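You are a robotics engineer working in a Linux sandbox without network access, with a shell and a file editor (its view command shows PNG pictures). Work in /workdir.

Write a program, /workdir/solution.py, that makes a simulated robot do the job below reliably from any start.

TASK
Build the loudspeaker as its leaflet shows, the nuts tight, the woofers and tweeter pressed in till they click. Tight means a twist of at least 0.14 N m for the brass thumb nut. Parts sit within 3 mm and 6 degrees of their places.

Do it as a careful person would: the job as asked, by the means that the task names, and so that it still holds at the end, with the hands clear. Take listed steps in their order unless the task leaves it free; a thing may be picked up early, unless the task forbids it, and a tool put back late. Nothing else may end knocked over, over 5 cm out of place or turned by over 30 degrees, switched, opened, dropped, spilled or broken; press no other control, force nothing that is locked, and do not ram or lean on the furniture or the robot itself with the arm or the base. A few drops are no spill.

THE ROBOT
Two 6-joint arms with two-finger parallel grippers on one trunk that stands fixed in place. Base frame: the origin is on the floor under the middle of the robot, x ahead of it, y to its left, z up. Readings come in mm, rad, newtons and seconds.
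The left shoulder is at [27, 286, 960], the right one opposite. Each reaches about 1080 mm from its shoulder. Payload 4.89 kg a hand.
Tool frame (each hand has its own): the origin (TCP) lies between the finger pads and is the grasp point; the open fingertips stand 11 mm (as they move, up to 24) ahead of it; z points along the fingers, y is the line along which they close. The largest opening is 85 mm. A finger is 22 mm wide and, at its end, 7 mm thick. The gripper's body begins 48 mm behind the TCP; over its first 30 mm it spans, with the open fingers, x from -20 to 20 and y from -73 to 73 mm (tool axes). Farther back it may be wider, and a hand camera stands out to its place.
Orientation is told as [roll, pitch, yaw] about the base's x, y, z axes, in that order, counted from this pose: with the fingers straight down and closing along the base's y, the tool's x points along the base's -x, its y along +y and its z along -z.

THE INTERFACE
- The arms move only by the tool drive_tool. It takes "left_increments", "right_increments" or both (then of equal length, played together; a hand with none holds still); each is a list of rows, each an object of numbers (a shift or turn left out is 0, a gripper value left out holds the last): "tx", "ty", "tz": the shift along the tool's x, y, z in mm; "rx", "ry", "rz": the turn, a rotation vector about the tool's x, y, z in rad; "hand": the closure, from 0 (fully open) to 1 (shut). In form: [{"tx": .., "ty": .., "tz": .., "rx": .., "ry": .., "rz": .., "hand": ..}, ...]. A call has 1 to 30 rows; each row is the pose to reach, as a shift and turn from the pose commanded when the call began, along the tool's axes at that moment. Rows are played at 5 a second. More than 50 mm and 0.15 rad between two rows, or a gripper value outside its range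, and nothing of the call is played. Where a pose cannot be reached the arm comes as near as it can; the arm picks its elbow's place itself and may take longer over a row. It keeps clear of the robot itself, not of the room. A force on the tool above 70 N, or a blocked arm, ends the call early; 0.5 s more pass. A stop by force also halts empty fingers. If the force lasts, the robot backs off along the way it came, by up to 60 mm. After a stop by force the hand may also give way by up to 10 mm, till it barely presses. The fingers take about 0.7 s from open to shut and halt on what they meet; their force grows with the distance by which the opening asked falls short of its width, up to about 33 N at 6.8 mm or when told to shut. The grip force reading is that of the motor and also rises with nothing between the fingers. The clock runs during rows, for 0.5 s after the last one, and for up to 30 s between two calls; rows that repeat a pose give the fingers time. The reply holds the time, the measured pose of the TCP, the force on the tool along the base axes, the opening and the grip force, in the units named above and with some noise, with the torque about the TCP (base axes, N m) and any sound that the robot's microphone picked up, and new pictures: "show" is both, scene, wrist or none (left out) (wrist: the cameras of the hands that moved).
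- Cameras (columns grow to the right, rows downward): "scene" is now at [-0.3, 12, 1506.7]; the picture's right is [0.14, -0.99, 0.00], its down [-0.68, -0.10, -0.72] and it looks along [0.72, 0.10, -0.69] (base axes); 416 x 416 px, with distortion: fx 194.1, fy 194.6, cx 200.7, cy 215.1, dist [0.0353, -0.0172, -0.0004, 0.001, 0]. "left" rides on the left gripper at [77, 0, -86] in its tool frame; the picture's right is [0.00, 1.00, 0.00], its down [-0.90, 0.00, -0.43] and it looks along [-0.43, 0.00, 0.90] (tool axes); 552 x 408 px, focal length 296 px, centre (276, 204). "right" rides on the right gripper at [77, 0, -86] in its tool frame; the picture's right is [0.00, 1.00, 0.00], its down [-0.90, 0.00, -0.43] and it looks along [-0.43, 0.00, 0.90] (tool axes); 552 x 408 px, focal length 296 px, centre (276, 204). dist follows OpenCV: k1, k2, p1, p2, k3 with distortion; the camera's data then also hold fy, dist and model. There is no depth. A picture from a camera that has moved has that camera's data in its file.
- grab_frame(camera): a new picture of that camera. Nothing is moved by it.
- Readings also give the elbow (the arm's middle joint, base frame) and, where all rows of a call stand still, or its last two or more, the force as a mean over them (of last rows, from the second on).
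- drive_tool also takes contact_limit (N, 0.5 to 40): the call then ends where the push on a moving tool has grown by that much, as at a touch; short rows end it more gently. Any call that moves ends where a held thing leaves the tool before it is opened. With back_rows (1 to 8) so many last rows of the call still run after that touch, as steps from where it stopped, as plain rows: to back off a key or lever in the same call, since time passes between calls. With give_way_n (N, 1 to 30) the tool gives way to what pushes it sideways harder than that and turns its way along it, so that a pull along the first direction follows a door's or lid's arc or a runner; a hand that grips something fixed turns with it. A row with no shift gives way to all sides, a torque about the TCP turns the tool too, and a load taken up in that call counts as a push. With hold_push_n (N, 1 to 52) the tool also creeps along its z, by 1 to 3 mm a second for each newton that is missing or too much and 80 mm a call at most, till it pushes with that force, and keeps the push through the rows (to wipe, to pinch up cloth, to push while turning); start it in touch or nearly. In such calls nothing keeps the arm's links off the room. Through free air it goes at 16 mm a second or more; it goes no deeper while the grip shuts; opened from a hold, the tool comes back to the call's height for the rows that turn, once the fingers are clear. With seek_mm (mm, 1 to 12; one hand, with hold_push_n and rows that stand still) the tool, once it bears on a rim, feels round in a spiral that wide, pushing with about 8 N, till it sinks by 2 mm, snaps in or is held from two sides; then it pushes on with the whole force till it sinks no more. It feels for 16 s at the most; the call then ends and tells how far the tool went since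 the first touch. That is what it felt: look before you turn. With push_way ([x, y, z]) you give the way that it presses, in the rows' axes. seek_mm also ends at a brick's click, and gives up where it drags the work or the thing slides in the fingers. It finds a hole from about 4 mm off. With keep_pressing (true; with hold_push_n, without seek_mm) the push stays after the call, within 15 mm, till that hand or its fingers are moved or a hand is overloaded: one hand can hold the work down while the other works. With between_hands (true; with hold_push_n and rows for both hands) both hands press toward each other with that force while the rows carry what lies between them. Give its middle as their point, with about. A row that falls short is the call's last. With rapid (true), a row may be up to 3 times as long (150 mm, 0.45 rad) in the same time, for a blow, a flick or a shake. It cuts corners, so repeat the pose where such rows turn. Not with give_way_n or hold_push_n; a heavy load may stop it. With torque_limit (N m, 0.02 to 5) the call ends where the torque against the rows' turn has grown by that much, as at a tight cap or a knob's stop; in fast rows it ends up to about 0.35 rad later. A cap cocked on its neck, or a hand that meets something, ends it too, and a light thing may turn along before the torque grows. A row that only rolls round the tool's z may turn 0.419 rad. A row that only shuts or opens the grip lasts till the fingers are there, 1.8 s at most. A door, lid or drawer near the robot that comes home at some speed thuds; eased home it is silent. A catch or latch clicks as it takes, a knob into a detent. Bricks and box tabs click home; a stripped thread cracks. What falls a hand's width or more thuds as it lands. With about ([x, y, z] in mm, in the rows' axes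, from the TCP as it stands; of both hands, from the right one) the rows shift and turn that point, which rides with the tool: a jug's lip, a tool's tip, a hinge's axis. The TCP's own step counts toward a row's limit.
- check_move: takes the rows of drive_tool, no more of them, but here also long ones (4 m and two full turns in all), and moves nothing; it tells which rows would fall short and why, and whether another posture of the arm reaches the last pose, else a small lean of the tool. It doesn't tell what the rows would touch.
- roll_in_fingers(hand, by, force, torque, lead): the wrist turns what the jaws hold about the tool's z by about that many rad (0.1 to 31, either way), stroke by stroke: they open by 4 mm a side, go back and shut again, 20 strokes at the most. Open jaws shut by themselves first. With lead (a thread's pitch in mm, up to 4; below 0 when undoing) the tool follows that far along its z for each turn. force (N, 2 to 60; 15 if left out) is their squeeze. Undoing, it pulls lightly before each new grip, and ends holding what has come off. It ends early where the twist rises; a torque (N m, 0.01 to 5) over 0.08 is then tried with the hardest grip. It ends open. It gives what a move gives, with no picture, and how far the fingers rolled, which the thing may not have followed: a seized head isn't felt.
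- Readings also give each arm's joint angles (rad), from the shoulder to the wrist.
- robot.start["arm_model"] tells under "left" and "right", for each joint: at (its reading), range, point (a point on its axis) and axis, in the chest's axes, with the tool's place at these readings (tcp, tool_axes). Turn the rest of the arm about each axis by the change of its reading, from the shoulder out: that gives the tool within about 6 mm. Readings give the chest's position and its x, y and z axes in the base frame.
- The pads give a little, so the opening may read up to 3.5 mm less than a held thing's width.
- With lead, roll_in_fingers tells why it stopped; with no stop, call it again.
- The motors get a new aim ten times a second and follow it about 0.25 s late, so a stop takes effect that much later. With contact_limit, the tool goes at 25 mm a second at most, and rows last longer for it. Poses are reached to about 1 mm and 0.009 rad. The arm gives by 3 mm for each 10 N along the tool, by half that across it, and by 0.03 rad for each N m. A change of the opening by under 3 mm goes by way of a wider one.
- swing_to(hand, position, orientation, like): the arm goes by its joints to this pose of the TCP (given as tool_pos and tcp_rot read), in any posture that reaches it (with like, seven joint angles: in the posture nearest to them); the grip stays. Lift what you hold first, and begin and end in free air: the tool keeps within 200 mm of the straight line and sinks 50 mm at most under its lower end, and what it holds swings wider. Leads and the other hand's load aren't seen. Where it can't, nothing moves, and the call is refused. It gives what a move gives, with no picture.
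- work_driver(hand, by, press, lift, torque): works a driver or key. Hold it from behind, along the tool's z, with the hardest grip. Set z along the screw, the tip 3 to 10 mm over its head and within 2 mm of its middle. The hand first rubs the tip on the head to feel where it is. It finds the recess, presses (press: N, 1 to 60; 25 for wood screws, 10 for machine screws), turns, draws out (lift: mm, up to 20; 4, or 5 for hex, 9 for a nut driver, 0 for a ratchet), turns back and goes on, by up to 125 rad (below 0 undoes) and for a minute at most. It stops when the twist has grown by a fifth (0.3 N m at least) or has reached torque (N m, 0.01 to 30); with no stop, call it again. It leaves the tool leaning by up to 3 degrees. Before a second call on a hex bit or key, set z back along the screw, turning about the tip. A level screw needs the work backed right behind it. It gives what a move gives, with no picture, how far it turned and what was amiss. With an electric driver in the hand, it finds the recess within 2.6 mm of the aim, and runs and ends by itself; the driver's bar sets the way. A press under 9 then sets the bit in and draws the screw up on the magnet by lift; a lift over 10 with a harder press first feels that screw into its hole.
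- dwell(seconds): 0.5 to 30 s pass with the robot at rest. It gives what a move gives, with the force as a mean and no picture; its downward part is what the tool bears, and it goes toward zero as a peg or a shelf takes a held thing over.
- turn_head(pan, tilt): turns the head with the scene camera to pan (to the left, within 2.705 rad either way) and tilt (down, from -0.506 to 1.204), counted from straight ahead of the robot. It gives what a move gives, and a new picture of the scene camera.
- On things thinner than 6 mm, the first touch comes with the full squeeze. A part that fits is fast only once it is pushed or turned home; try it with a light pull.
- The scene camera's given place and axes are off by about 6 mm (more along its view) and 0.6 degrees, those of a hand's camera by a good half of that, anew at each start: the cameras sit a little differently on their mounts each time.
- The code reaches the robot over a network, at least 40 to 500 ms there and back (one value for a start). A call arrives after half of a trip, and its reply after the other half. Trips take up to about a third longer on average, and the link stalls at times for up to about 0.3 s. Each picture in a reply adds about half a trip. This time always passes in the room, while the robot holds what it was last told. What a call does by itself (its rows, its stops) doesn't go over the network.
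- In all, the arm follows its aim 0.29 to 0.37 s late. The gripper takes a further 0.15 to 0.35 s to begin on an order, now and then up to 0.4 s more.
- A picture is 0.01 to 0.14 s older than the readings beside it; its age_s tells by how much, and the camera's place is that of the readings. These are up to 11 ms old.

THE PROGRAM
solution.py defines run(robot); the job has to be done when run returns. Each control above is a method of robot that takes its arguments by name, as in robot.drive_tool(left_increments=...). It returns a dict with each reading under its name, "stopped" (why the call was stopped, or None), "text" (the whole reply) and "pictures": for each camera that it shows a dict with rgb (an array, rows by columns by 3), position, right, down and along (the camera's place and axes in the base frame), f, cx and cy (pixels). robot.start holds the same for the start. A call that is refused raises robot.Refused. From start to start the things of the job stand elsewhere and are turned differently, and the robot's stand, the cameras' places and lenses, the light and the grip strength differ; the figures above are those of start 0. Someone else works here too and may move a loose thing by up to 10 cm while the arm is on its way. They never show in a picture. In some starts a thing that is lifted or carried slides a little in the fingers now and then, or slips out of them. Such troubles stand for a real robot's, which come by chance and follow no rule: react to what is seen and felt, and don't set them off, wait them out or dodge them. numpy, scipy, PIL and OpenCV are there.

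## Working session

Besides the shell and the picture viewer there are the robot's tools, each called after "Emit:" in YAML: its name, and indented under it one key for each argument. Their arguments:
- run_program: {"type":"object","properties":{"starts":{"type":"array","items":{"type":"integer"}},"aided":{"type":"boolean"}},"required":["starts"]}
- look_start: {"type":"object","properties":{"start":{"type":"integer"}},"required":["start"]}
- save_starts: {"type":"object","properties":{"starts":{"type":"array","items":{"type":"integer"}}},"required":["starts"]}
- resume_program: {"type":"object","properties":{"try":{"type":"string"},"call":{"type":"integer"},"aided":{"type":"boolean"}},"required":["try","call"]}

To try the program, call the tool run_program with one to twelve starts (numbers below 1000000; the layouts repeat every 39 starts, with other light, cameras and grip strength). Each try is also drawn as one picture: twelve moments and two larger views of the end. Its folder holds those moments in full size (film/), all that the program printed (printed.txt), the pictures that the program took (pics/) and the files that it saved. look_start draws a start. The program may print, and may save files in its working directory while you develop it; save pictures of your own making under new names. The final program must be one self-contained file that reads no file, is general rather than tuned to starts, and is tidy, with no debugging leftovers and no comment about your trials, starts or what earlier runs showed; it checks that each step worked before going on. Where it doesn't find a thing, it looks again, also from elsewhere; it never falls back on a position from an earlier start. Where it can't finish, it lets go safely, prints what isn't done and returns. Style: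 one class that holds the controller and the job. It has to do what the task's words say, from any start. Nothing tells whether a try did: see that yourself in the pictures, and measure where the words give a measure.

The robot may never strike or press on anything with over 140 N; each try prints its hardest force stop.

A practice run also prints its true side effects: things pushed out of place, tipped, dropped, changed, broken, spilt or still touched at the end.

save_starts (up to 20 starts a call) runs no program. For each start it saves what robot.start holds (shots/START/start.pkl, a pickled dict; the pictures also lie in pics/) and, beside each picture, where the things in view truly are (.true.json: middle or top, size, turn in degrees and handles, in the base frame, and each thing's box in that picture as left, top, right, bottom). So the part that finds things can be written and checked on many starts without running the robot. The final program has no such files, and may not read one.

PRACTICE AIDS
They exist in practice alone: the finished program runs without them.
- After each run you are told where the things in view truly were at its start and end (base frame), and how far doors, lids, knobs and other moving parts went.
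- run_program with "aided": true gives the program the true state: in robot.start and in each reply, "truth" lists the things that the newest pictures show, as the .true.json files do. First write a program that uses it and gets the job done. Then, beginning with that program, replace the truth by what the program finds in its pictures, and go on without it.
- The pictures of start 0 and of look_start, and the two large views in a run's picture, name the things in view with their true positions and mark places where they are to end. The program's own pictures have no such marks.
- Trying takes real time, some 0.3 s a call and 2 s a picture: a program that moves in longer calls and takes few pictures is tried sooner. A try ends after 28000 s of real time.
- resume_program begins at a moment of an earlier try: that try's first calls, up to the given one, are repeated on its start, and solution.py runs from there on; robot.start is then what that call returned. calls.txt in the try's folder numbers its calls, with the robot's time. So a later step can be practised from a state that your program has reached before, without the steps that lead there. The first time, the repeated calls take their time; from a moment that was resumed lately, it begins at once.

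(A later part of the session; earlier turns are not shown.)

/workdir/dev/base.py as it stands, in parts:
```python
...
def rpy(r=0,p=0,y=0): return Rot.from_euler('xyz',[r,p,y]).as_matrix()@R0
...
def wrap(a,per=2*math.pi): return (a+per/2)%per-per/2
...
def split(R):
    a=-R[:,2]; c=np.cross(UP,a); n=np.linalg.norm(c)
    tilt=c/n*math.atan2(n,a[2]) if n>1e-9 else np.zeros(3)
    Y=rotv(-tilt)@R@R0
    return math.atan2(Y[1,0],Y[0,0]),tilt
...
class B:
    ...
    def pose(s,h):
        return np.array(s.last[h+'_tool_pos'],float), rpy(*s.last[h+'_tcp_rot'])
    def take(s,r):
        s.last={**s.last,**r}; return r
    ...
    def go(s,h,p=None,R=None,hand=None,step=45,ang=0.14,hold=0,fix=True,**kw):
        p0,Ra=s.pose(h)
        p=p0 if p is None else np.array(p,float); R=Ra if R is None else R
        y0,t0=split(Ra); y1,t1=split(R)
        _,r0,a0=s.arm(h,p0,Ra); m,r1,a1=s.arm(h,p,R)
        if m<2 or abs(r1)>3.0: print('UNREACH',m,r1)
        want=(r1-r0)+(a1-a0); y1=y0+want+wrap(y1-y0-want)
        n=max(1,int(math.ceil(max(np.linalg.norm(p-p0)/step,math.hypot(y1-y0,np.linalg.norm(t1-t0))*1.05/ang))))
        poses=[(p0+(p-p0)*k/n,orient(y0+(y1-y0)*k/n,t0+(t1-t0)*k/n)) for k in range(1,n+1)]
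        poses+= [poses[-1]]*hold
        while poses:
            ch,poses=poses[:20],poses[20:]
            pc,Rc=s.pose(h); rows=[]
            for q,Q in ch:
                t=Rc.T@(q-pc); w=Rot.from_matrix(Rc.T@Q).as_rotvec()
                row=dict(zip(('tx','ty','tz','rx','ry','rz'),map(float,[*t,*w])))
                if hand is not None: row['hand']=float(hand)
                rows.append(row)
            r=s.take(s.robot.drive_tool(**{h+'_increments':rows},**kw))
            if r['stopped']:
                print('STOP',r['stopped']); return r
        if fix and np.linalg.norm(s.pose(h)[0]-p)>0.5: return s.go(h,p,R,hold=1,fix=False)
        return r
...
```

View /workdir/v/m.png

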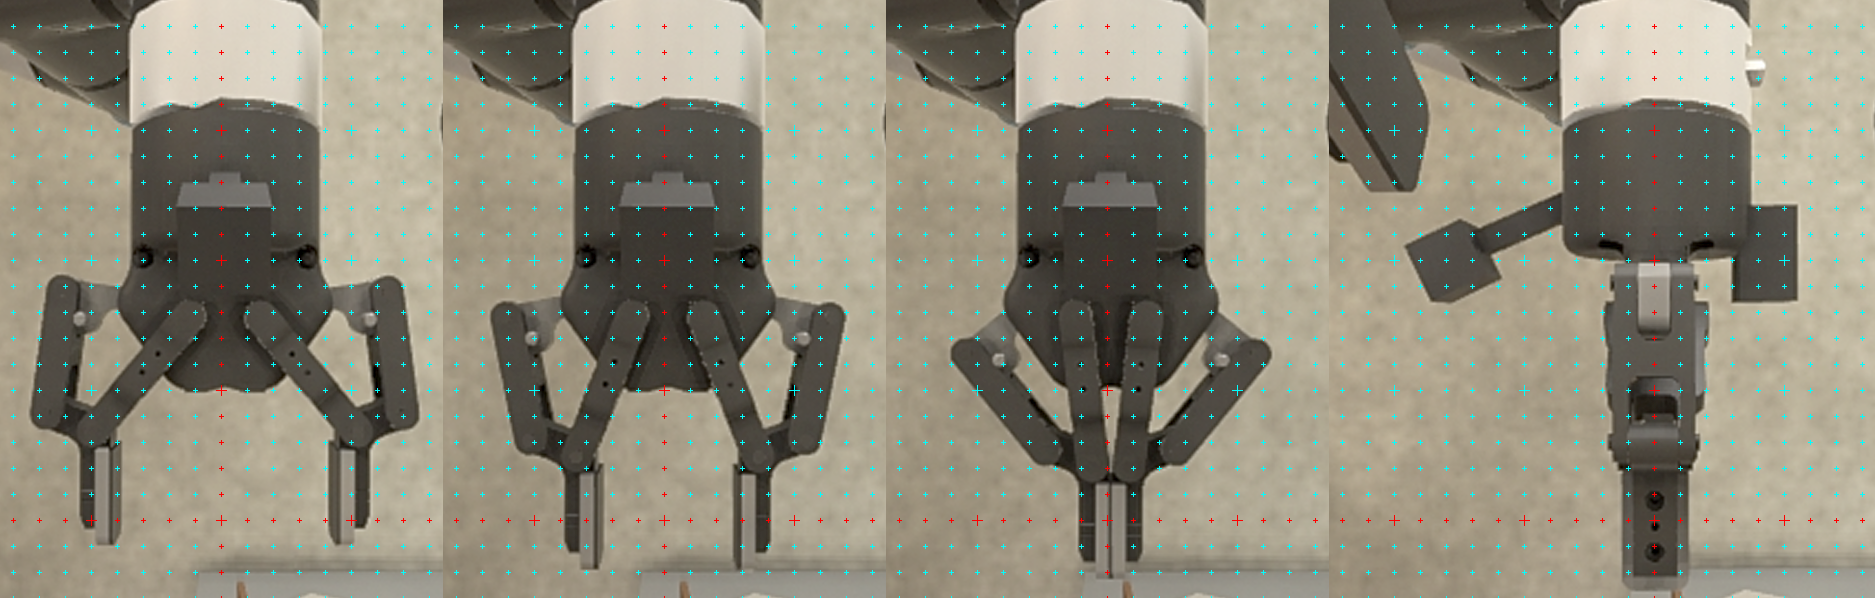

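```bash
cd /workdir
cat > dev/x.py <<'E'
def tip(w): return float(np.interp(w,[0,21,42.5,53,64.4,75,85],[23.9,24,22,20.2,17.7,14.6,10.7]))
def H(w): return float(np.clip(1-w/85,0,1))
LOG=open('log.txt','w')
def log(*a): print(*a,file=LOG,flush=True)
def st(b,h,tag):
    r=b.last; extra=[l for l in r['text'].split('\n') if not l.startswith(('t:','left','right','chest','head'))]
    log(tag,r['t'],r[h+'_tool_pos'],r[h+'_tcp_rot'],'F',r[h+'_force'],'T',r[h+'_ft_torque'],'w',r[h+'_grip_width'],r[h+'_grasp_force'],[e[:230] for e in extra])
def tr(b,h,name,near=None,snap='t'):
    r=b.robot.grab_frame(camera=h); pic=r['pictures'][h]
    pickle.dump((pic,r.get('truth'),{k:v for k,v in b.last.items() if k not in('pictures','truth')}),open(snap+'.pkl','wb'))
    T=[t for t in r['truth'] if t['name']==name]
    if near is not None: T.sort(key=lambda t:np.linalg.norm(np.array(t['centre'][:2])-near[:2]))
    log('  truth',snap,[(t['centre'],t['yaw'],t['tilt']) for t in T[:1]])
    return T[0] if T else None
def near_yaw(y,ref=0): return ref+wrap(y-ref,math.pi)
def pick(b,h,xy,ztip,yaw,w,wo,name,tag,hold=1.0):
    R=rpy(0,0,yaw)
    p=b.pose(h)[0]; b.go(h,[p[0],p[1],max(p[2],910)],fix=False)
    b.go(h,[*xy,910],R,hand=H(wo),fix=False); b.go(h,[*xy,ztip+tip(w)+40],R); tr(b,h,name,np.array(xy),tag+'_pre')
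    b.go(h,[*xy,ztip+tip(w)],R,step=15); st(b,h,tag+' down')
    b.go(h,hand=hold,hold=6,fix=False); st(b,h,tag+' shut')
    b.go(h,[*xy,ztip+tip(w)+30],R,step=10,fix=False); b.go(h,[*xy,910],R,fix=False); st(b,h,tag+' up'); return tr(b,h,name,np.array(xy),tag+'_held')
def axes(yaw): return np.array([math.cos(yaw),math.sin(yaw)]),np.array([-math.sin(yaw),math.cos(yaw)])
E
cat > dev/e5.py <<'E'
def run(robot):
    b=B(robot); D=math.radians
    C=np.array([723,41.]); cy=D(-41); ex,ey=axes(cy)
    b.go('left',[450,450,1050])
    h='right'
    pick(b,h,[816,-290],748+11,near_yaw(D(46)+math.pi/2),30,48,'crossover board','xo')
    R=rpy(0,0,near_yaw(cy+math.pi/2))
    b.go(h,[*C,910],R); tr(b,h,'crossover board',None,'xo_over'); b.go(h,[*C,815],R,step=15); tr(b,h,'crossover board',None,'xo_in')
    b.go(h,[*C,780],R,step=2,contact_limit=4,fix=False); st(b,h,'xo touch'); tr(b,h,'crossover board',None,'xo_touch')
    b.take(robot.drive_tool(right_increments=[{}]*3,hold_push_n=10,seek_mm=3)); st(b,h,'xo seek'); tr(b,h,'crossover board',None,'xo_seek')
    b.go(h,hand=H(42),hold=4,fix=False); b.go(h,[*C,910],R,step=20); tr(b,h,'crossover board',None,'xo_done')
    b.go(h,[500,-400,1000],rpy())
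    h='left'
    for k,(xy,py,zb,sx) in enumerate((([680,283],116,748,-1),([644,505],-179,745,1))):
        if k==0: g=near_yaw(D(py)+math.pi/2); w=52; R=rpy(0,0,near_yaw(cy+math.pi/2)); x=72
        else: g=near_yaw(D(py)); w=58; R=rpy(0,0,near_yaw(cy)); x=74.7
        pick(b,h,xy,zb+13,g,w,74,'damping pad',f'pad{k}',hold=H(w-6))
        P=C+sx*x*ex
        b.go(h,[*P,910],R); b.go(h,[*P,850],R,step=15); tr(b,h,'damping pad',P,f'pad{k}_in')
        b.go(h,[*P,780],R,step=3,contact_limit=3,fix=False); st(b,h,'pad touch'); tr(b,h,'damping pad',P,f'pad{k}_touch')
        b.go(h,b.pose(h)[0]+[0,0,2],hand=H(w+3),hold=5,fix=False); st(b,h,'pad open'); b.go(h,[*P,910],R,step=20); tr(b,h,'damping pad',P,f'pad{k}_done')
    for k,(xy,sx) in enumerate((([626,271],1),([620,410],-1))):
        pick(b,h,xy,808-11,near_yaw(D(2)+math.pi/2,1),6,30,'cabinet brace',f'br{k}')
        P=C+sx*36*ex; R=rpy(0,0,near_yaw(cy+math.pi/2))
        b.go(h,[*P,910],R); b.go(h,[*P,897],R); tr(b,h,'cabinet brace',P,f'br{k}_over')
        b.go(h,[*P,815],R,step=3,contact_limit=5,fix=False); st(b,h,'br touch'); tr(b,h,'cabinet brace',P,f'br{k}_touch')
        b.take(robot.drive_tool(left_increments=[{}]*3,hold_push_n=10,seek_mm=3)); st(b,h,'br seek'); tr(b,h,'cabinet brace',P,f'br{k}_seek')
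        b.go(h,hand=H(20),hold=4,fix=False); b.go(h,[*P,910],R,step=20); tr(b,h,'cabinet brace',P,f'br{k}_done')
    bx,by=axes(D(-88))
    pick(b,h,np.array([822,349])+32.3*bx,757,near_yaw(D(-88)+math.pi/2),41,52,'front baffle','baf')
    P=C+32.3*ex; R=rpy(0,0,near_yaw(cy+math.pi/2))
    b.go(h,[*P,910],R); b.go(h,[*P,862],R,step=15); tr(b,h,'front baffle',P,'baf_over')
    b.go(h,[*P,825],R,step=2,contact_limit=5,fix=False); st(b,h,'baf touch'); tr(b,h,'front baffle',P,'baf_touch')
    b.take(robot.drive_tool(left_increments=[{}]*3,hold_push_n=10,seek_mm=3)); st(b,h,'baf seek'); tr(b,h,'front baffle',P,'baf_seek')
    b.go(h,hand=H(48),hold=4,fix=False); b.go(h,[*P,950],R,step=20); tr(b,h,'front baffle',P,'baf_done')
    b.go(h,[450,450,1050],rpy())
E
cat dev/base.py dev/x.py dev/e5.py | sed "s/print('STOP',r\['stopped'\]); //" > solution.py
```

```text
(no output)
```

Emit:
run_program:
  starts: [21]
  aided: true

```text
start 21: the program ran to its end; ended at 298 s after 147 calls; force stops 0; side effects: none; picture: runs/008_start21/film.png
truly, at the start (base frame, mm): speaker cabinet middle [723.0, 41.0, 788.0], turned -41.0 degrees; cabinet brace middle [620.0, 410.0, 778.0], turned 2.0 degrees; cabinet brace middle [626.0, 271.0, 778.0], turned 2.0 degrees; crossover board middle [816.0, -290.0, 760.0], turned 46.0 degrees; damping pad middle [644.0, 505.0, 754.0], turned -179.0 degrees; damping pad middle [680.0, 283.0, 758.0], turned 116.0 degrees; front baffle middle [822.0, 349.0, 764.0], turned -88.0 degrees; woofer middle [692.0, -347.0, 766.0], turned -51.0 degrees; woofer middle [889.0, -481.0, 758.0], turned -38.0 degrees; tweeter middle [630.0, -188.0, 761.0], turned 95.0 degrees; brass thumb nut middle [679.0, -507.0, 746.0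], turned 99.0 degrees; brass thumb nut middle [745.0, -213.0, 754.0], turned -104.0 degrees; brass thumb nut middle [793.0, -191.0, 754.0], turned -163.0 degrees; brass thumb nut middle [908.0, -222.0, 754.0], turned 141.0 degrees; speaker parts board middle [758.0, -273.0, 744.0], turned -91.0 degrees; speaker panel board middle [753.0, 346.0, 750.0], turned -88.0 degrees
truly, at the end (base frame, mm): speaker cabinet middle [742.0, 23.0, 788.0], turned -41.0 degrees; cabinet brace middle [700.0, 69.0, 823.0], turned -40.0 degrees; cabinet brace middle [756.0, 18.0, 822.0], turned -28.0 degrees; crossover board middle [742.0, 24.0, 768.0], turned 139.0 degrees; damping pad middle [644.0, 507.0, 754.0], turned -179.0 degrees; damping pad middle [687.0, 70.0, 762.0], turned 139.0 degrees; front baffle middle [663.0, -10.0, 804.0], turned -60.0 degrees; woofer middle [692.0, -347.0, 766.0], turned -51.0 degrees; woofer middle [889.0, -481.0, 758.0], turned -38.0 degrees; tweeter middle [630.0, -188.0, 761.0], turned 95.0 degrees; brass thumb nut middle [745.0, -213.0, 754.0], turned -104.0 degrees; brass thumb nut middle [793.0, -191.0, 754.0], turned -163.0 degrees; speaker parts board middle [758.0, -273.0, 744.0], turned -91.0 degrees; speaker panel board middle [753.0, 346.0, 750.0], turned -88.0 degrees
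```

```bash
cd /workdir; cat $(ls -d runs/* | tail -1)/log.txt | cut -c1-400
```

```text
  truth xo_pre [([816.0, -290.0, 760.0], 46.0, 0)]
xo down 13.1 [815.6, -289.4, 782.5] [0.002, -0.002, -0.768] F [-0.4, -0.9, -0.3] T [-0.01, 0.01, -0.01] w 48.6 0.1 []
xo shut 16.1 [815.6, -289.3, 782.6] [0.002, -0.002, -0.768] F [0.3, -0.2, 0.5] T [0.01, 0.02, -0.02] w 28.7 36.8 []
xo up 19.3 [816.5, -286.7, 909.1] [-0.002, 0.002, -0.768] F [-0.4, -0.2, -0.8] T [0.04, -0.01, 0.03] w 28.7 37.1 []
  truth xo_held [([817.0, -287.0, 886.0], 46.0, 0)]
  truth xo_over [([723.0, 41.0, 887.0], 140.0, 0)]
  truth xo_in [([724.0, 42.0, 792.0], 139.0, 0)]
xo touch 33.2 [722.7, 41.1, 790.7] [0.002, 0.002, 0.853] F [0.7, -0.7, 1.0] T [0.0, -0.05, 0.0] w 28.7 36.6 ["stopped in row 16 (right hand): the force on the tool changed by as much as was asked; the commanded pose now lies on the row's line, as far along as the tool got"]
  truth xo_touch [([723.0, 41.0, 768.0], 139.0, 0)]
xo seek 51.2 [723.9, 43.0, 790.3] [0.002, 0.0, 0.841] F [-1.4, 1.1, 4.5] T [-0.05, 0.09, 0.0] w 28.7 36.8 ['the right tool went since the first touch: [1.3, 2.4, -0.2]']
  truth xo_seek [([725.0, 43.0, 768.0], 139.0, 0)]
  truth xo_done [([725.0, 43.0, 768.0], 139.0, 0)]
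  truth pad0_pre [([680.0, 283.0, 758.0], 116.0, 0)]
pad0 down 73.3 [679.6, 283.1, 781.4] [0.002, 0.0, 0.452] F [-0.2, 0.0, 0.4] T [0.01, 0.0, 0.0] w 74.5 0.1 []
pad0 shut 76.6 [679.6, 283.3, 781.3] [-0.007, 0.004, 0.452] F [0.0, 0.8, 0.0] T [0.01, 0.02, -0.01] w 51.8 35.0 []
pad0 up 80.0 [679.2, 282.4, 910.7] [0.0, -0.002, 0.461] F [-1.1, -0.1, -0.4] T [-0.03, 0.0, -0.01] w 51.8 34.9 []
  truth pad0_held [([679.0, 283.0, 887.0], 116.0, 0)]
  truth pad0_in [([669.0, 88.0, 827.0], 139.0, 1)]
pad touch 94.6 [669.8, 88.5, 796.5] [0.002, 0.002, 0.852] F [1.5, -0.9, 0.3] T [0.02, 0.01, 0.03] w 51.8 35.5 ["stopped in row 20 (left hand): the force on the tool changed by as much as was asked; the commanded pose now lies on the row's line, as far along as the tool got"]
  truth pad0_touch [([670.0, 89.0, 773.0], 139.0, 0)]
pad open 97.2 [669.2, 88.3, 798.4] [0.002, 0.002, 0.86] F [0.6, 0.1, -0.1] T [-0.02, -0.02, 0.01] w 54.9 0.0 []
  truth pad0_done [([666.0, 92.0, 762.0], 140.0, 0)]
  truth pad1_pre [([644.0, 505.0, 754.0], -179.0, 8)]
pad1 down 111.6 [644.0, 505.0, 776.5] [0.0, 0.0, 0.019] F [0.6, 0.3, 0.0] T [0.01, 0.0, 0.0] w 74.1 0.1 []
pad1 shut 114.6 [644.2, 504.9, 779.8] [0.007, -0.002, 0.019] F [-1.0, -1.1, 6.8] T [0.16, 0.02, -0.04] w 53.8 6.6 []
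pad1 up 117.6 [642.5, 505.7, 909.1] [0.002, -0.002, 0.021] F [-0.5, -0.6, 0.0] T [0.02, -0.03, -0.03] w 52.0 0.1 []
  truth pad1_held [([644.0, 507.0, 754.0], -179.0, 8)]
  truth pad1_in [([666.0, 92.0, 762.0], 140.0, 0)]
pad touch 133.0 [779.9, -7.1, 797.3] [0.005, 0.0, -0.715] F [-0.3, 0.8, -0.2] T [-0.04, 0.0, 0.0] w 52.0 0.1 ["stopped in row 20 (left hand): the force on the tool changed by as much as was asked; the commanded pose now lies on the row's line, as far along as the tool got"]
  truth pad1_touch [([666.0, 92.0, 762.0], 140.0, 0)]
pad open 135.6 [780.3, -7.9, 799.3] [0.007, 0.0, -0.717] F [0.5, 1.6, 0.4] T [0.03, -0.04, -0.06] w 57.2 0.0 []
  truth pad1_done [([682.0, 75.0, 762.0], 139.0, 0)]
  truth br0_pre [([626.0, 271.0, 778.0], 2.0, 0)]
br0 down 151.6 [627.0, 271.3, 820.6] [0.0, 0.002, 1.606] F [-0.9, -0.7, 0.6] T [-0.02, 0.0, -0.03] w 29.6 0.1 []
br0 shut 154.6 [626.7, 271.2, 820.6] [0.002, -0.005, 1.606] F [-1.5, -0.4, 0.6] T [0.02, 0.08, 0.03] w 5.9 35.4 []
br0 up 157.7 [625.3, 271.2, 910.3] [-0.002, 0.003, 1.606] F [-0.1, -0.4, 0.2] T [0.02, -0.03, 0.04] w 5.9 35.6 []
  truth br0_held [([625.0, 270.0, 868.0], 2.0, 1)]
  truth br0_over [([750.0, 18.0, 855.0], -41.0, 1)]
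br touch 166.9 [751.3, 18.8, 887.8] [0.002, 0.0, 0.85] F [0.8, 0.4, -0.1] T [0.0, -0.03, 0.02] w 5.9 35.4 ["stopped in row 6 (left hand): the force on the tool changed by as much as was asked; the commanded pose now lies on the row's line, as far along as the tool got"]
  truth br0_touch [([751.0, 19.0, 845.0], -41.0, 1)]
br seek 185.0 [750.7, 18.5, 882.4] [0.0, -0.002, 0.909] F [-2.3, -4.4, 10.4] T [0.01, -0.05, -0.03] w 5.9 35.6 ['the left tool went since the first touch: [-0.2, 0.0, -5.1]']
  truth br0_seek [([752.0, 20.0, 840.0], -38.0, 7)]
  truth br0_done [([751.0, 17.0, 824.0], -36.0, 34)]
  truth br1_pre [([620.0, 410.0, 778.0], 2.0, 0)]
br1 down 201.8 [619.7, 409.4, 820.9] [0.001, 0.001, 1.607] F [0.7, -0.9, 0.1] T [-0.01, 0.0, -0.01] w 29.8 0.1 []
br1 shut 204.7 [619.7, 409.4, 820.8] [0.001, 0.001, 1.607] F [-0.9, -0.7, -0.4] T [0.01, 0.02, 0.02] w 5.9 35.2 []
br1 up 208.0 [620.2, 410.3, 909.6] [0.0, 0.002, 1.6] F [-0.9, 0.8, -0.1] T [-0.04, -0.03, -0.01] w 5.9 35.4 []
  truth br1_held [([620.0, 411.0, 867.0], 2.0, 0)]
  truth br1_over [([696.0, 66.0, 854.0], -41.0, 0)]
br touch 217.4 [696.7, 64.4, 887.9] [0.004, 0.002, 0.855] F [0.2, 0.1, 0.2] T [0.03, -0.04, -0.01] w 5.9 35.5 ["stopped in row 6 (left hand): the force on the tool changed by as much as was asked; the commanded pose now lies on the row's line, as far along as the tool got"]
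  truth br1_touch [([697.0, 66.0, 845.0], -41.0, 0)]
br seek 235.5 [696.4, 62.2, 880.9] [0.007, -0.044, 0.907] F [-4.3, -4.9, 9.2] T [-0.02, 0.04, 0.01] w 5.9 35.2 ['the left tool went since the first touch: [-0.2, -2.0, -6.6]']
  truth br1_seek [([700.0, 67.0, 839.0], -38.0, 9)]
  truth br1_done [([699.0, 70.0, 823.0], -41.0, 42)]
  truth baf_pre [([823.0, 349.0, 764.0], -88.0, 0)]
baf down 252.1 [822.8, 316.4, 779.6] [0.0, 0.0, 0.037] F [0.1, 0.5, -0.3] T [-0.03, -0.03, 0.02] w 51.7 0.0 []
baf shut 255.0 [822.8, 316.8, 779.9] [0.003, 0.002, 0.037] F [-0.6, -0.3, 0.8] T [0.08, -0.02, 0.06] w 38.3 36.8 []
baf up 258.2 [823.2, 317.8, 908.4] [0.0, 0.002, 0.036] F [0.0, 0.7, -1.1] T [-0.07, 0.02, 0.0] w 38.3 36.6 []
  truth baf_held [([822.0, 349.0, 893.0], -88.0, 0)]
  truth baf_over [([723.0, 39.0, 868.0], -41.0, 24)]
baf touch 267.6 [748.6, 17.8, 862.0] [-0.007, -0.014, 0.849] F [-0.9, -1.7, 3.5] T [0.05, -0.1, 0.01] w 42.8 36.6 ["stopped in row 4 (left hand): the force on the tool changed by as much as was asked; the commanded pose now lies on the row's line, as far along as the tool got"]
  truth baf_touch [([724.0, 38.0, 869.0], -40.0, 22)]
baf seek 285.2 [746.8, 18.8, 861.0] [-0.007, -0.016, 0.866] F [-2.2, -3.1, 6.8] T [0.15, -0.22, -0.03] w 42.5 37.3 ['the left tool went since the first touch: [-1.2, 0.8, -1.1]']
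  truth baf_seek [([722.0, 39.0, 868.0], -39.0, 22)]
  truth baf_done [([663.0, -10.0, 804.0], -60.0, 37)]
```

```bash
cd /workdir; cat > dev/e6.py <<'E'
def cab(b,h):
    t=tr(b,h,'speaker cabinet'); cy=math.radians(t['yaw']); return np.array(t['centre'][:2]),cy,*axes(cy)
def run(robot):
    b=B(robot); D=math.radians
    C=np.array([723,41.]); cy=D(-41); ex,ey=axes(cy)
    b.go('left',[450,450,1050])
    h='right'
    pick(b,h,[816,-290],748+11,near_yaw(D(46)+math.pi/2),30,48,'crossover board','xo')
    R=rpy(0,0,near_yaw(cy+math.pi/2))
    b.go(h,[*C,910],R);  b.go(h,[*C,815],R,step=15)
    b.go(h,[*C,780],R,step=2,contact_limit=4,fix=False); st(b,h,'xo touch'); tr(b,h,'crossover board',None,'xo_touch')
    b.take(robot.drive_tool(right_increments=[{}]*5,hold_push_n=20)); st(b,h,'xo push'); tr(b,h,'crossover board',None,'xo_seek')
    b.go(h,b.pose(h)[0]+[0,0,4],fix=False); st(b,h,'xo pull');tr(b,h,'crossover board',None,'xo_pull')
    b.go(h,hand=H(42),hold=4,fix=False); b.go(h,[*C,910],R,step=20); tr(b,h,'crossover board',None,'xo_done')
    b.go(h,[500,-400,1000],rpy())
    h='left'
    for k,(xy,py,zb,sx,x) in enumerate((([680,283],116,748,-1,71),([644,505],-179,744,1,69))):
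        g=near_yaw(D(py)+math.pi/2); w=52; R=rpy(0,0,near_yaw(cy+math.pi/2))
        pick(b,h,xy,zb+12,g,w,74,'damping pad',f'pad{k}')
        P=C+sx*x*ex
        b.go(h,[*P,910],R); b.go(h,[*P,850],R,step=15); C,cy,ex,ey=cab(b,h); P=C+sx*x*ex
        b.go(h,[*P,799],R,step=3,contact_limit=3,fix=False); st(b,h,'pad touch'); tr(b,h,'damping pad',P,f'pad{k}_touch')
        b.go(h,hand=H(w+3.2),hold=5,fix=False); st(b,h,'pad open'); b.go(h,[*P,910],R,step=20); tr(b,h,'damping pad',P,f'pad{k}_done'); C,cy,ex,ey=cab(b,h)
    for k,(xy,sx) in enumerate((([626,271],1),([620,410],-1))):
        pick(b,h,xy,808-14,near_yaw(D(2)+math.pi/2,1),6,30,'cabinet brace',f'br{k}')
        P=C+sx*36*ex; R=rpy(0,0,near_yaw(cy+math.pi/2))
        b.go(h,[*P,910],R); b.go(h,[*P,895],R); tr(b,h,'cabinet brace',P,f'br{k}_over')
        b.go(h,[*P,815],R,step=3,contact_limit=5,fix=False); st(b,h,'br touch'); tr(b,h,'cabinet brace',P,f'br{k}_touch')
        b.take(robot.drive_tool(left_increments=[{}]*3,hold_push_n=10)); st(b,h,'br push'); tr(b,h,'cabinet brace',P,f'br{k}_seek')
        b.go(h,hand=H(20),hold=4,fix=False); b.go(h,[*P,910],R,step=20); tr(b,h,'cabinet brace',P,f'br{k}_done');  C,cy,ex,ey=cab(b,h)
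    bx,by=axes(D(-88))
    pick(b,h,np.array([822,349])+32.3*bx,757,near_yaw(D(-88)+math.pi/2),41,52,'front baffle','baf')
    P=C+32.3*ex; R=rpy(0,0,near_yaw(cy+math.pi/2))
    b.go(h,[*P,910],R); b.go(h,[*P,862],R,step=15); tr(b,h,'front baffle',P,'baf_over')
    b.go(h,[*P,825],R,step=2,contact_limit=5,fix=False); st(b,h,'baf touch'); tr(b,h,'front baffle',P,'baf_touch')
    if b.pose(h)[0][2]>842:
        b.take(robot.drive_tool(left_increments=[{}]*3,hold_push_n=10,seek_mm=3)); st(b,h,'baf seek'); tr(b,h,'front baffle',P,'baf_seek')
    b.go(h,hand=H(48),hold=4,fix=False); b.go(h,[*P,950],R,step=20); tr(b,h,'front baffle',P,'baf_done'); cab(b,h)
    b.go(h,[450,450,1050],rpy())
E
cat dev/base.py dev/x.py dev/e6.py | sed "s/print('STOP',r\['stopped'\]); //; s/e\[:230\]/e[:60] if 'as much as was asked' in e else e[:300]/" > solution.py
```

```text
(no output)
```

Emit:
run_program:
  starts: [21]
  aided: true

```text
start 21: the program ran to its end; ended at 240 s after 151 calls; force stops 0; side effects: none; picture: runs/009_start21/film.png
truly, at the start (base frame, mm): speaker cabinet middle [723.0, 41.0, 788.0], turned -41.0 degrees; cabinet brace middle [620.0, 410.0, 778.0], turned 2.0 degrees; cabinet brace middle [626.0, 271.0, 778.0], turned 2.0 degrees; crossover board middle [816.0, -290.0, 760.0], turned 46.0 degrees; damping pad middle [644.0, 505.0, 754.0], turned -179.0 degrees; damping pad middle [680.0, 283.0, 758.0], turned 116.0 degrees; front baffle middle [822.0, 349.0, 764.0], turned -88.0 degrees; woofer middle [692.0, -347.0, 766.0], turned -51.0 degrees; woofer middle [889.0, -481.0, 758.0], turned -38.0 degrees; tweeter middle [630.0, -188.0, 761.0], turned 95.0 degrees; brass thumb nut middle [679.0, -507.0, 746.0], turned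 99.0 degrees; brass thumb nut middle [745.0, -213.0, 754.0], turned -104.0 degrees; brass thumb nut middle [793.0, -191.0, 754.0], turned -163.0 degrees; brass thumb nut middle [908.0, -222.0, 754.0], turned 141.0 degrees; speaker parts board middle [758.0, -273.0, 744.0], turned -91.0 degrees; speaker panel board middle [753.0, 346.0, 750.0], turned -88.0 degrees
truly, at the end (base frame, mm): speaker cabinet middle [723.0, 42.0, 788.0], turned -41.0 degrees; crossover board middle [724.0, 42.0, 768.0], turned 139.0 degrees; damping pad middle [777.0, -3.0, 762.0], turned -41.0 degrees; damping pad middle [670.0, 88.0, 762.0], turned 139.0 degrees; front baffle middle [724.0, 41.0, 819.0], turned -41.0 degrees; woofer middle [692.0, -347.0, 766.0], turned -51.0 degrees; woofer middle [889.0, -481.0, 758.0], turned -38.0 degrees; tweeter middle [630.0, -188.0, 761.0], turned 95.0 degrees; brass thumb nut middle [745.0, -213.0, 754.0], turned -104.0 degrees; brass thumb nut middle [793.0, -191.0, 754.0], turned -163.0 degrees; speaker parts board middle [758.0, -273.0, 744.0], turned -91.0 degrees; speaker panel board middle [753.0, 346.0, 750.0], turned -88.0 degrees
```

```bash
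cd /workdir; cat $(ls -d runs/* | tail -1)/log.txt | grep -v -E "_pre|down|shut| up " | cut -c1-300; tail -1 $(ls -d runs/* | tail -1)/calls.txt
```

```text
  truth xo_held [([817.0, -289.0, 886.0], 46.0, 0)]
xo touch 32.5 [722.6, 41.0, 790.0] [-0.003, 0.0, 0.853] F [-0.2, -0.5, 0.5] T [0.06, 0.01, 0.02] w 28.7 36.1 ['stopped in row 15 (right hand): the force on the tool change']
  truth xo_touch [([723.0, 41.0, 768.0], 139.0, 0)]
xo push 34.9 [722.7, 41.0, 790.0] [-0.003, -0.002, 0.853] F [-5.6, -3.4, 18.8] T [-0.07, 0.16, 0.01] w 28.7 37.0 []
  truth xo_seek [([723.0, 42.0, 768.0], 139.0, 0)]
xo pull 36.5 [722.7, 41.0, 790.0] [-0.003, -0.002, 0.853] F [-3.9, -2.5, 13.1] T [0.0, 0.09, 0.02] w 28.7 37.0 []
  truth xo_pull [([723.0, 42.0, 768.0], 139.0, 0)]
  truth xo_done [([723.0, 41.0, 768.0], 139.0, 0)]
  truth pad0_held [([679.0, 281.0, 887.0], 116.0, 1)]
  truth t [([723.0, 41.0, 788.0], -41.0, 0)]
pad touch 76.6 [669.0, 87.7, 798.7] [-0.004, 0.0, 0.853] F [0.6, 0.0, 0.8] T [0.02, -0.03, 0.04] w 52.1 36.4 []
  truth pad0_touch [([669.0, 87.0, 775.0], 139.0, 1)]
pad open 79.4 [669.1, 87.5, 798.7] [-0.002, 0.0, 0.853] F [0.1, 0.6, 0.1] T [-0.01, -0.02, -0.02] w 56.1 0.0 []
  truth pad0_done [([669.0, 88.0, 762.0], 139.0, 0)]
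  truth t [([723.0, 41.0, 788.0], -41.0, 0)]
  truth pad1_held [([645.0, 503.0, 887.0], -179.0, 8)]
  truth t [([723.0, 41.0, 788.0], -41.0, 0)]
pad touch 117.2 [775.3, -4.6, 799.1] [0.002, 0.002, 0.852] F [0.1, -0.1, 0.3] T [-0.01, 0.02, -0.02] w 51.9 36.9 []
  truth pad1_touch [([775.0, -4.0, 777.0], -41.0, 8)]
pad open 120.0 [775.4, -4.6, 799.4] [0.0, 0.002, 0.852] F [-0.9, 0.7, 0.4] T [-0.03, 0.01, 0.02] w 56.1 0.0 []
  truth pad1_done [([776.0, -3.0, 762.0], -41.0, 0)]
  truth t [([723.0, 41.0, 788.0], -41.0, 0)]
  truth br0_held [([625.0, 272.0, 869.0], 2.0, 0)]
  truth br0_over [([751.0, 19.0, 855.0], -41.0, 1)]
br touch 149.3 [751.7, 17.7, 884.5] [0.003, 0.002, 0.855] F [-0.5, -1.8, 1.1] T [-0.1, 0.03, -0.01] w 5.9 35.5 ['stopped in row 6 (left hand): the force on the tool changed ']
  truth br0_touch [([751.0, 18.0, 844.0], -41.0, 0)]
br push 151.4 [751.1, 18.8, 878.4] [0.004, 0.007, 0.857] F [-1.6, -1.2, -1.4] T [-0.09, 0.09, 0.03] w 5.9 35.4 []
  truth br0_seek [([751.0, 19.0, 838.0], -41.0, 1)]
  truth br0_done [([751.0, 17.0, 782.0], -41.0, 0)]
  truth t [([723.0, 42.0, 788.0], -41.0, 0)]
  truth br1_held [([618.0, 409.0, 870.0], 2.0, 1)]
  truth br1_over [([695.0, 66.0, 855.0], -41.0, 0)]
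br touch 190.7 [695.7, 66.3, 821.4] [-0.004, 0.0, 0.857] F [-0.7, -0.2, 0.1] T [-0.07, 0.13, 0.04] w 5.9 35.5 ['stopped in row 7 (left hand): the force on the tool changed ']
  truth br1_touch [([696.0, 66.0, 782.0], -41.0, 0)]
br push 192.7 [695.8, 66.2, 821.3] [-0.004, 0.0, 0.857] F [-2.3, 0.9, 10.5] T [-0.08, 0.17, 0.05] w 5.9 35.1 []
  truth br1_seek [([696.0, 66.0, 782.0], -41.0, 0)]
  truth br1_done [([696.0, 66.0, 782.0], -41.0, 0)]
  truth t [([723.0, 42.0, 788.0], -41.0, 0)]
  truth baf_held [([822.0, 349.0, 894.0], -88.0, 1)]
  truth baf_over [([724.0, 42.0, 847.0], -41.0, 1)]
baf touch 228.2 [747.9, 20.7, 834.2] [-0.003, -0.005, 0.857] F [0.3, -0.2, -1.8] T [-0.13, -0.12, 0.0] w 38.0 34.9 ['stopped in row 17 (left hand): the force on the tool changed']
  truth baf_touch [([724.0, 41.0, 819.0], -41.0, 0)]
  truth baf_done [([724.0, 41.0, 819.0], -41.0, 0)]
  truth t [([723.0, 42.0, 788.0], -41.0, 0)]
151 240.3 s drive_tool
```

```bash
cd /workdir
cat > dev/e7.py <<'E'
def run(robot):
    b=B(robot); D=math.radians
    C=np.array([723.4,41.5]); cy=D(-41); ex,ey=axes(cy)
    h='right'
    for k,(xy,sx,sy) in enumerate((([745,-213],1,-1),([793,-191],-1,-1))):
        P=C+sx*112.5*ex+sy*42.5*ey; R=rpy()
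        pick(b,h,xy,748+5,0,22,36,'brass thumb nut',f'nut{k}')
        b.go(h,[*P,910],R); b.go(h,[*P,872],R,step=15); tr(b,h,'brass thumb nut',P,f'nut{k}_over')
        b.go(h,[*P,850],R,step=2,contact_limit=3,fix=False); st(b,h,'nut touch'); tr(b,h,'brass thumb nut',P,f'nut{k}_touch')
        if k==1:
            b.take(robot.drive_tool(right_increments=[{}]*3,hold_push_n=8,seek_mm=3)); st(b,h,'nut seek'); tr(b,h,'brass thumb nut',P,f'nut{k}_seek')
        for i in range(4):
            r=b.take(robot.roll_in_fingers(hand=h,by=6.3 if i==0 else 31,torque=0.2,lead=0.8)); st(b,h,'roll'); tr(b,h,'brass thumb nut',P,f'nut{k}_roll{i}')
            if 'twist' in r['text'] and i>1: break
        b.go(h,[*P,910],R,step=20)
    for k,(xy,zt,w,x,nm) in enumerate((([692,-347],785,56,72,'woofer'),([630,-188],775,42,0,'tweeter'))):
        P=C+x*ex; R=rpy(0,0,near_yaw(cy))
        pick(b,h,xy,zt-9,0,w,w+16,nm,nm)
        b.go(h,[*P,910],R); b.go(h,[*P,880 if k==0 else 870],R,step=15); tr(b,h,nm,P,nm+'_over')
        b.go(h,[*P,840],R,step=2,contact_limit=4,fix=False); st(b,h,'touch'); tr(b,h,nm,P,nm+'_touch')
        for f in (10,20,30,40):
            r=b.take(robot.drive_tool(right_increments=[{}]*4,hold_push_n=f)); st(b,h,f'push {f}'); tr(b,h,nm,P,nm+f'_push{f}')
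            if 'click' in r['text']: break
        b.go(h,hand=H(w+10),hold=4,fix=False); b.go(h,[*P,930],R,step=20); tr(b,h,nm,P,nm+'_done')
    print(r['text'][-300:], list(r.keys()))
E
cat dev/base.py dev/x.py dev/e7.py | sed "s/print('STOP',r\['stopped'\]); //; s/e\[:230\]/e[:60] if 'as much as was asked' in e else e[:300]/" > solution.py
```

```text
(no output)
```

Emit:
resume_program:
  try: "runs/009_start21"
  call: 151
  aided: true

```text
start 21: the program ran to its end; ended at 582 s after 115 calls; force stops 0; side effects: none; picture: runs/010_start21/film.png
truly, at the start (base frame, mm): speaker cabinet middle [723.0, 41.0, 788.0], turned -41.0 degrees; cabinet brace middle [620.0, 410.0, 778.0], turned 2.0 degrees; cabinet brace middle [626.0, 271.0, 778.0], turned 2.0 degrees; crossover board middle [816.0, -290.0, 760.0], turned 46.0 degrees; damping pad middle [644.0, 505.0, 754.0], turned -179.0 degrees; damping pad middle [680.0, 283.0, 758.0], turned 116.0 degrees; front baffle middle [822.0, 349.0, 764.0], turned -88.0 degrees; woofer middle [692.0, -347.0, 766.0], turned -51.0 degrees; woofer middle [889.0, -481.0, 758.0], turned -38.0 degrees; tweeter middle [630.0, -188.0, 761.0], turned 95.0 degrees; brass thumb nut middle [679.0, -507.0, 746.0], turned 99.0 degrees; brass thumb nut middle [745.0, -213.0, 754.0], turned -104.0 degrees; brass thumb nut middle [793.0, -191.0, 754.0], turned -163.0 degrees; brass thumb nut middle [908.0, -222.0, 754.0], turned 141.0 degrees; speaker parts board middle [758.0, -273.0, 744.0], turned -91.0 degrees; speaker panel board middle [753.0, 346.0, 750.0], turned -88.0 degrees
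truly, at the end (base frame, mm): speaker cabinet middle [723.0, 42.0, 788.0], turned -43.0 degrees; cabinet brace middle [697.0, 67.0, 782.0], turned -43.0 degrees; cabinet brace middle [750.0, 17.0, 782.0], turned -43.0 degrees; crossover board middle [724.0, 42.0, 768.0], turned 137.0 degrees; damping pad middle [776.0, -5.0, 762.0], turned -43.0 degrees; damping pad middle [671.0, 90.0, 762.0], turned 137.0 degrees; front baffle middle [724.0, 42.0, 819.0], turned -43.0 degrees; woofer middle [777.0, -7.0, 816.0], turned -92.0 degrees; tweeter middle [724.0, 42.0, 819.0], turned 54.0 degrees; brass thumb nut middle [663.0, -245.0, 754.0], turned -91.0 degrees; brass thumb nut middle [612.0, 87.0, 830.0], turned 164.0 degrees; brass thumb nut middle [908.0, -222.0, 754.0], turned 141.0 degrees; speaker leaflet middle [1043.0, -74.0, 873.0], turned -89.0 degrees; speaker panel board middle [753.0, 346.0, 750.0], turned -88.0 degrees; speaker parts board middle [758.0, -273.0, 744.0], turned -91.0 degrees
ngles: [0.44, 0.894, 0.0, 1.038, 1.936, 1.573, 1.155]
right_elbow: [358.8, -273.4, 1227.4]
right joints allow a turn about the tool's z of: [1.745, -4.189]
chest position: [-1.0, -0.3, 959.8]
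chest axes: [[1.0, 0.0, 0.0011], [0.0, 1.0, 0.0002], [-0.0011, -0.0002, 1.0]]
head pan, tilt: [0.021, 0.745] ['stopped', 'text', 't', 'left_tool_pos', 'left_tcp_rot', 'left_force', 'left_mean force', 'left_ft_torque', 'left_grip_width', 'left_grasp_force', 'left_joint angles', 'left_elbow', 'right_tool_pos', 'right_tcp_rot', 'right_force', 'right_mean force', 'right_ft_torque', 'right_grip_width', 'right_grasp_force', 'right_joint angles', 'right_elbow', "right joints allow a turn about the tool's z of", 'chest position', 'chest axes', 'head pan, tilt', 'truth', 'pictures']
```

```bash
cd /workdir; cat $(ls -d runs/* | tail -1)/log.txt | grep -v -E "_pre|down| up " | cut -c1-420; tail -1 $(ls -d runs/* | tail -1)/calls.txt
```

```text
nut0 shut 253.2 [745.3, -213.4, 776.6] [-0.002, 0.0, 0.005] F [0.2, -0.3, 0.8] T [0.03, 0.01, -0.01] w 0.0 29.7 []
  truth nut0_held [([793.0, -191.0, 754.0], -163.0, 0)]
  truth nut0_over [([793.0, -191.0, 754.0], -163.0, 0)]
nut touch 265.1 [780.8, -64.7, 859.8] [0.002, -0.002, -0.003] F [-0.3, -0.3, 1.0] T [-0.04, 0.02, 0.01] w 0.0 29.8 ['stopped in row 9 (right hand): the force on the tool changed']
  truth nut0_touch [([793.0, -191.0, 754.0], -163.0, 0)]
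roll 268.0 [780.9, -64.7, 859.8] [0.002, -0.002, -0.003] F [0.1, 1.0, 0.5] T [-0.02, 0.0, 0.03] w 0.0 30.2 ['fingers rolled: 0.0', 'strokes: 0', 'stopped: the jaws are shut, and hold nothing']
  truth nut0_roll0 [([793.0, -191.0, 754.0], -163.0, 0)]
roll 270.9 [780.9, -64.7, 859.8] [0.002, -0.002, -0.003] F [0.6, -0.6, 0.5] T [-0.01, -0.01, 0.01] w 0.0 30.0 ['fingers rolled: 0.0', 'strokes: 0', 'stopped: the jaws are shut, and hold nothing']
  truth nut0_roll1 [([793.0, -191.0, 754.0], -163.0, 0)]
roll 273.8 [780.8, -64.7, 859.8] [0.002, -0.002, -0.003] F [-0.5, -0.8, 0.1] T [-0.04, 0.0, -0.01] w 0.0 29.8 ['fingers rolled: 0.0', 'strokes: 0', 'stopped: the jaws are shut, and hold nothing']
  truth nut0_roll2 [([793.0, -191.0, 754.0], -163.0, 0)]
roll 276.7 [780.8, -64.7, 859.8] [0.002, -0.002, -0.003] F [0.3, 0.0, -0.1] T [0.0, 0.0, 0.03] w 0.0 30.0 ['fingers rolled: 0.0', 'strokes: 0', 'stopped: the jaws are shut, and hold nothing']
  truth nut0_roll3 [([793.0, -191.0, 754.0], -163.0, 0)]
nut1 shut 292.2 [793.2, -191.5, 777.5] [0.002, -0.004, 0.005] F [0.6, -0.2, -0.2] T [0.01, 0.01, 0.0] w 21.1 37.2 []
  truth nut1_held [([793.0, -190.0, 888.0], -164.0, 0)]
  truth nut1_over [([610.0, 83.0, 849.0], -164.0, 0)]
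nut touch 305.6 [611.3, 83.1, 858.3] [0.002, 0.002, 0.005] F [0.6, 0.8, -0.4] T [-0.03, 0.04, -0.02] w 21.1 37.0 ['stopped in row 9 (right hand): the force on the tool changed']
  truth nut1_touch [([610.0, 83.0, 835.0], -164.0, 0)]
nut seek 323.6 [608.6, 85.7, 857.4] [-0.003, 0.0, -0.005] F [-4.0, -5.8, 9.3] T [-0.09, 0.13, 0.07] w 21.1 36.6 ['the right tool went since the first touch: [-2.8, 2.8, -0.9]']
  truth nut1_seek [([608.0, 86.0, 835.0], -165.0, 0)]
roll 353.5 [611.1, 88.6, 857.5] [-0.002, -0.002, -0.012] F [0.3, 0.1, 0.6] T [0.01, -0.01, -0.02] w 32.3 0.0 ['fingers rolled: 6.301', 'strokes: 4']
  truth nut1_roll0 [([611.0, 89.0, 834.0], -166.0, 0)]
roll 420.9 [611.0, 88.4, 856.2] [-0.002, 0.0, -2.101] F [0.0, -0.4, 0.7] T [0.0, 0.05, 0.01] w 32.3 0.1 ['fingers rolled: 17.802', 'strokes: 7']
  truth nut1_roll1 [([611.0, 88.0, 832.0], -105.0, 0)]
roll 491.3 [611.6, 87.8, 856.1] [-0.012, 0.002, 0.519] F [0.0, 0.2, 0.7] T [0.01, -0.02, 0.0] w 32.3 0.0 ['fingers rolled: 13.806', 'strokes: 7', 'stopped: the twist at the wrist rose to the torque asked for']
  truth nut1_roll2 [([612.0, 88.0, 830.0], 164.0, 0)]
woofer shut 508.4 [691.9, -347.4, 795.2] [0.0, 0.0, -0.002] F [0.0, -0.4, -0.2] T [0.03, -0.02, 0.02] w 56.1 36.4 []
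  truth woofer_held [([693.0, -346.0, 883.0], -51.0, 0)]
  truth woofer_over [([778.0, -6.0, 851.0], -92.0, 0)]
touch 523.1 [777.3, -6.2, 853.5] [0.002, -0.002, -0.716] F [-0.5, -0.6, -1.2] T [-0.01, -0.01, 0.03] w 56.1 36.6 ['stopped in row 15 (right hand): the force on the tool change']
  truth woofer_touch [([778.0, -7.0, 825.0], -92.0, 0)]
push 10 525.4 [777.4, -6.5, 844.7] [-0.002, -0.002, -0.716] F [-1.8, -3.1, 0.9] T [-0.05, 0.07, -0.02] w 56.1 36.8 []
  truth woofer_push10 [([778.0, -7.0, 816.0], -92.0, 0)]
push 20 527.6 [777.3, -6.7, 843.9] [0.0, -0.002, -0.716] F [-4.6, -5.4, 18.7] T [-0.08, 0.25, -0.02] w 56.1 36.6 ['heard: snap']
  truth woofer_push20 [([778.0, -7.0, 815.0], -92.0, 0)]
push 30 529.9 [777.3, -6.6, 843.8] [0.0, -0.004, -0.716] F [-7.4, -5.9, 28.3] T [-0.13, 0.33, 0.01] w 56.1 36.9 ['heard: pop']
  truth woofer_push30 [([778.0, -7.0, 815.0], -92.0, 0)]
push 40 532.1 [777.4, -6.5, 843.8] [0.0, -0.004, -0.716] F [-9.5, -7.1, 38.6] T [-0.2, 0.48, 0.05] w 56.1 37.0 []
  truth woofer_push40 [([778.0, -7.0, 815.0], -92.0, 0)]
  truth woofer_done [([778.0, -7.0, 816.0], -92.0, 0)]
tweeter shut 552.2 [630.7, -187.9, 788.1] [-0.003, 0.002, -0.002] F [0.3, -0.2, -0.1] T [0.0, -0.01, -0.03] w 41.9 36.1 []
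  truth tweeter_held [([629.0, -189.0, 884.0], 95.0, 1)]
  truth tweeter_over [([722.0, 42.0, 844.0], 54.0, 0)]
touch 566.1 [724.2, 40.7, 853.6] [0.0, -0.002, -0.716] F [3.2, 0.0, 0.4] T [0.01, -0.06, -0.01] w 41.9 36.4 ['stopped in row 12 (right hand): the force on the tool change']
  truth tweeter_touch [([723.0, 41.0, 827.0], 54.0, 0)]
push 10 568.2 [724.7, 40.9, 847.2] [0.003, -0.005, -0.716] F [6.2, 1.2, 1.8] T [0.0, -0.1, -0.01] w 41.9 35.9 []
  truth tweeter_push10 [([724.0, 42.0, 821.0], 54.0, 1)]
push 20 570.4 [724.1, 40.8, 846.1] [0.0, -0.002, -0.716] F [-1.2, -2.3, 19.8] T [-0.11, 0.18, 0.08] w 41.9 37.0 []
  truth tweeter_push20 [([723.0, 42.0, 820.0], 54.0, 0)]
push 30 572.7 [724.1, 40.9, 846.0] [0.001, -0.004, -0.716] F [-3.2, -3.5, 29.3] T [-0.13, 0.3, 0.11] w 41.9 36.7 []
  truth tweeter_push30 [([723.0, 42.0, 820.0], 54.0, 0)]
push 40 574.9 [724.2, 41.0, 846.0] [0.001, -0.004, -0.716] F [-5.5, -6.4, 40.2] T [-0.21, 0.38, 0.03] w 41.9 36.4 []
  truth tweeter_push40 [([724.0, 42.0, 820.0], 54.0, 0)]
  truth tweeter_done [([724.0, 42.0, 819.0], 54.0, 0)]
266 582.1 s grab_frame
```

```bash
cd /workdir; ls dev runs
grep -n "" runs/010_start21/calls.txt | sed -n '225,266p' | cut -d: -f2 | tr '\n' ';'
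```

```text
dev:
ba.py
base.py
e1.py
e2.py
e3.py
e4.py
e5.py
e6.py
e7.py
mont.py
rect.py
tab.py
x.py

runs:
002_start1
004_start1
005_start36
006_start36
007_start36
008_start21
009_start21
010_start21
225 525.4 s drive_tool;226 525.6 s grab_frame;227 527.6 s drive_tool;228 527.9 s grab_frame;229 529.9 s drive_tool;230 530.1 s grab_frame;231 532.1 s drive_tool;232 532.3 s grab_frame;233 536.1 s drive_tool;234 538.0 s drive_tool;235 539.4 s drive_tool;236 539.6 s grab_frame;237 541.0 s drive_tool;238 543.1 s drive_tool;239 544.5 s drive_tool;240 546.0 s drive_tool;241 546.2 s grab_frame;242 547.9 s drive_tool;243 549.3 s drive_tool;244 552.2 s drive_tool;245 553.8 s drive_tool;246 555.4 s drive_tool;247 555.7 s grab_frame;248 558.1 s drive_tool;249 559.4 s drive_tool;250 561.0 s drive_tool;251 562.4 s drive_tool;252 562.7 s grab_frame;253 566.1 s drive_tool;254 566.3 s grab_frame;255 568.2 s drive_tool;256 568.5 s grab_frame;257 570.4 s drive_tool;258 570.7 s grab_frame;259 572.7 s drive_tool;260 573.0 s grab_frame;261 574.9 s drive_tool;262 575.1 s grab_frame;263 578.5 s drive_tool;264 580.4 s drive_tool;265 581.8 s drive_tool;266 582.1 s grab_frame;
```

```bash
cd /workdir; cat > dev/e8.py <<'E'
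def test(b,h,nm,P,fs):
    robot=b.robot
    for f in fs:
        r=b.take(robot.drive_tool(right_increments=[{}]*10,hold_push_n=f)); st(b,h,f'push {f} {r["right_mean force"]}')
        fz=r['right_force'][2]
        r=b.take(robot.drive_tool(right_increments=[{'tz':-0.3*fz}]*4)); st(b,h,f'  ease {r["right_mean force"]}')
        r=b.take(robot.drive_tool(right_increments=[{'tz':-1.8}]*4)); st(b,h,f'  pull {r["right_mean force"]}')
        r=b.take(robot.drive_tool(right_increments=[{'tz':1.8}]*2))
def run(robot):
    b=B(robot); D=math.radians
    C=np.array([723.5,41.8]); cy=D(-43); ex,ey=axes(cy)
    h='right'; R=rpy(0,0,near_yaw(cy))
    test(b,h,'woofer',None,(6,12,18,24,32))
    b.go(h,hand=H(66),hold=4,fix=False); b.go(h,[*b.pose(h)[0][:2],930],step=20)
    nm='tweeter'; P=C
    pick(b,h,[630,-188],775-8,0,42,58,nm,nm)
    b.go(h,[*P,910],R); b.go(h,[*P,870],R,step=15); t=tr(b,h,nm,P,nm+'_over')
    b.go(h,[*P,840],R,step=2,contact_limit=4,fix=False); st(b,h,'touch')
    test(b,h,nm,None,(6,12,18,24,32,45))
    b.go(h,hand=H(52),hold=4,fix=False); b.go(h,[*P,930],R,step=20); tr(b,h,nm,P,nm+'_done')
E
cat dev/base.py dev/x.py dev/e8.py | sed "s/print('STOP',r\['stopped'\]); //; s/e\[:230\]/e[:60] if 'as much as was asked' in e else e[:300]/" > solution.py
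```

```text
(no output)
```

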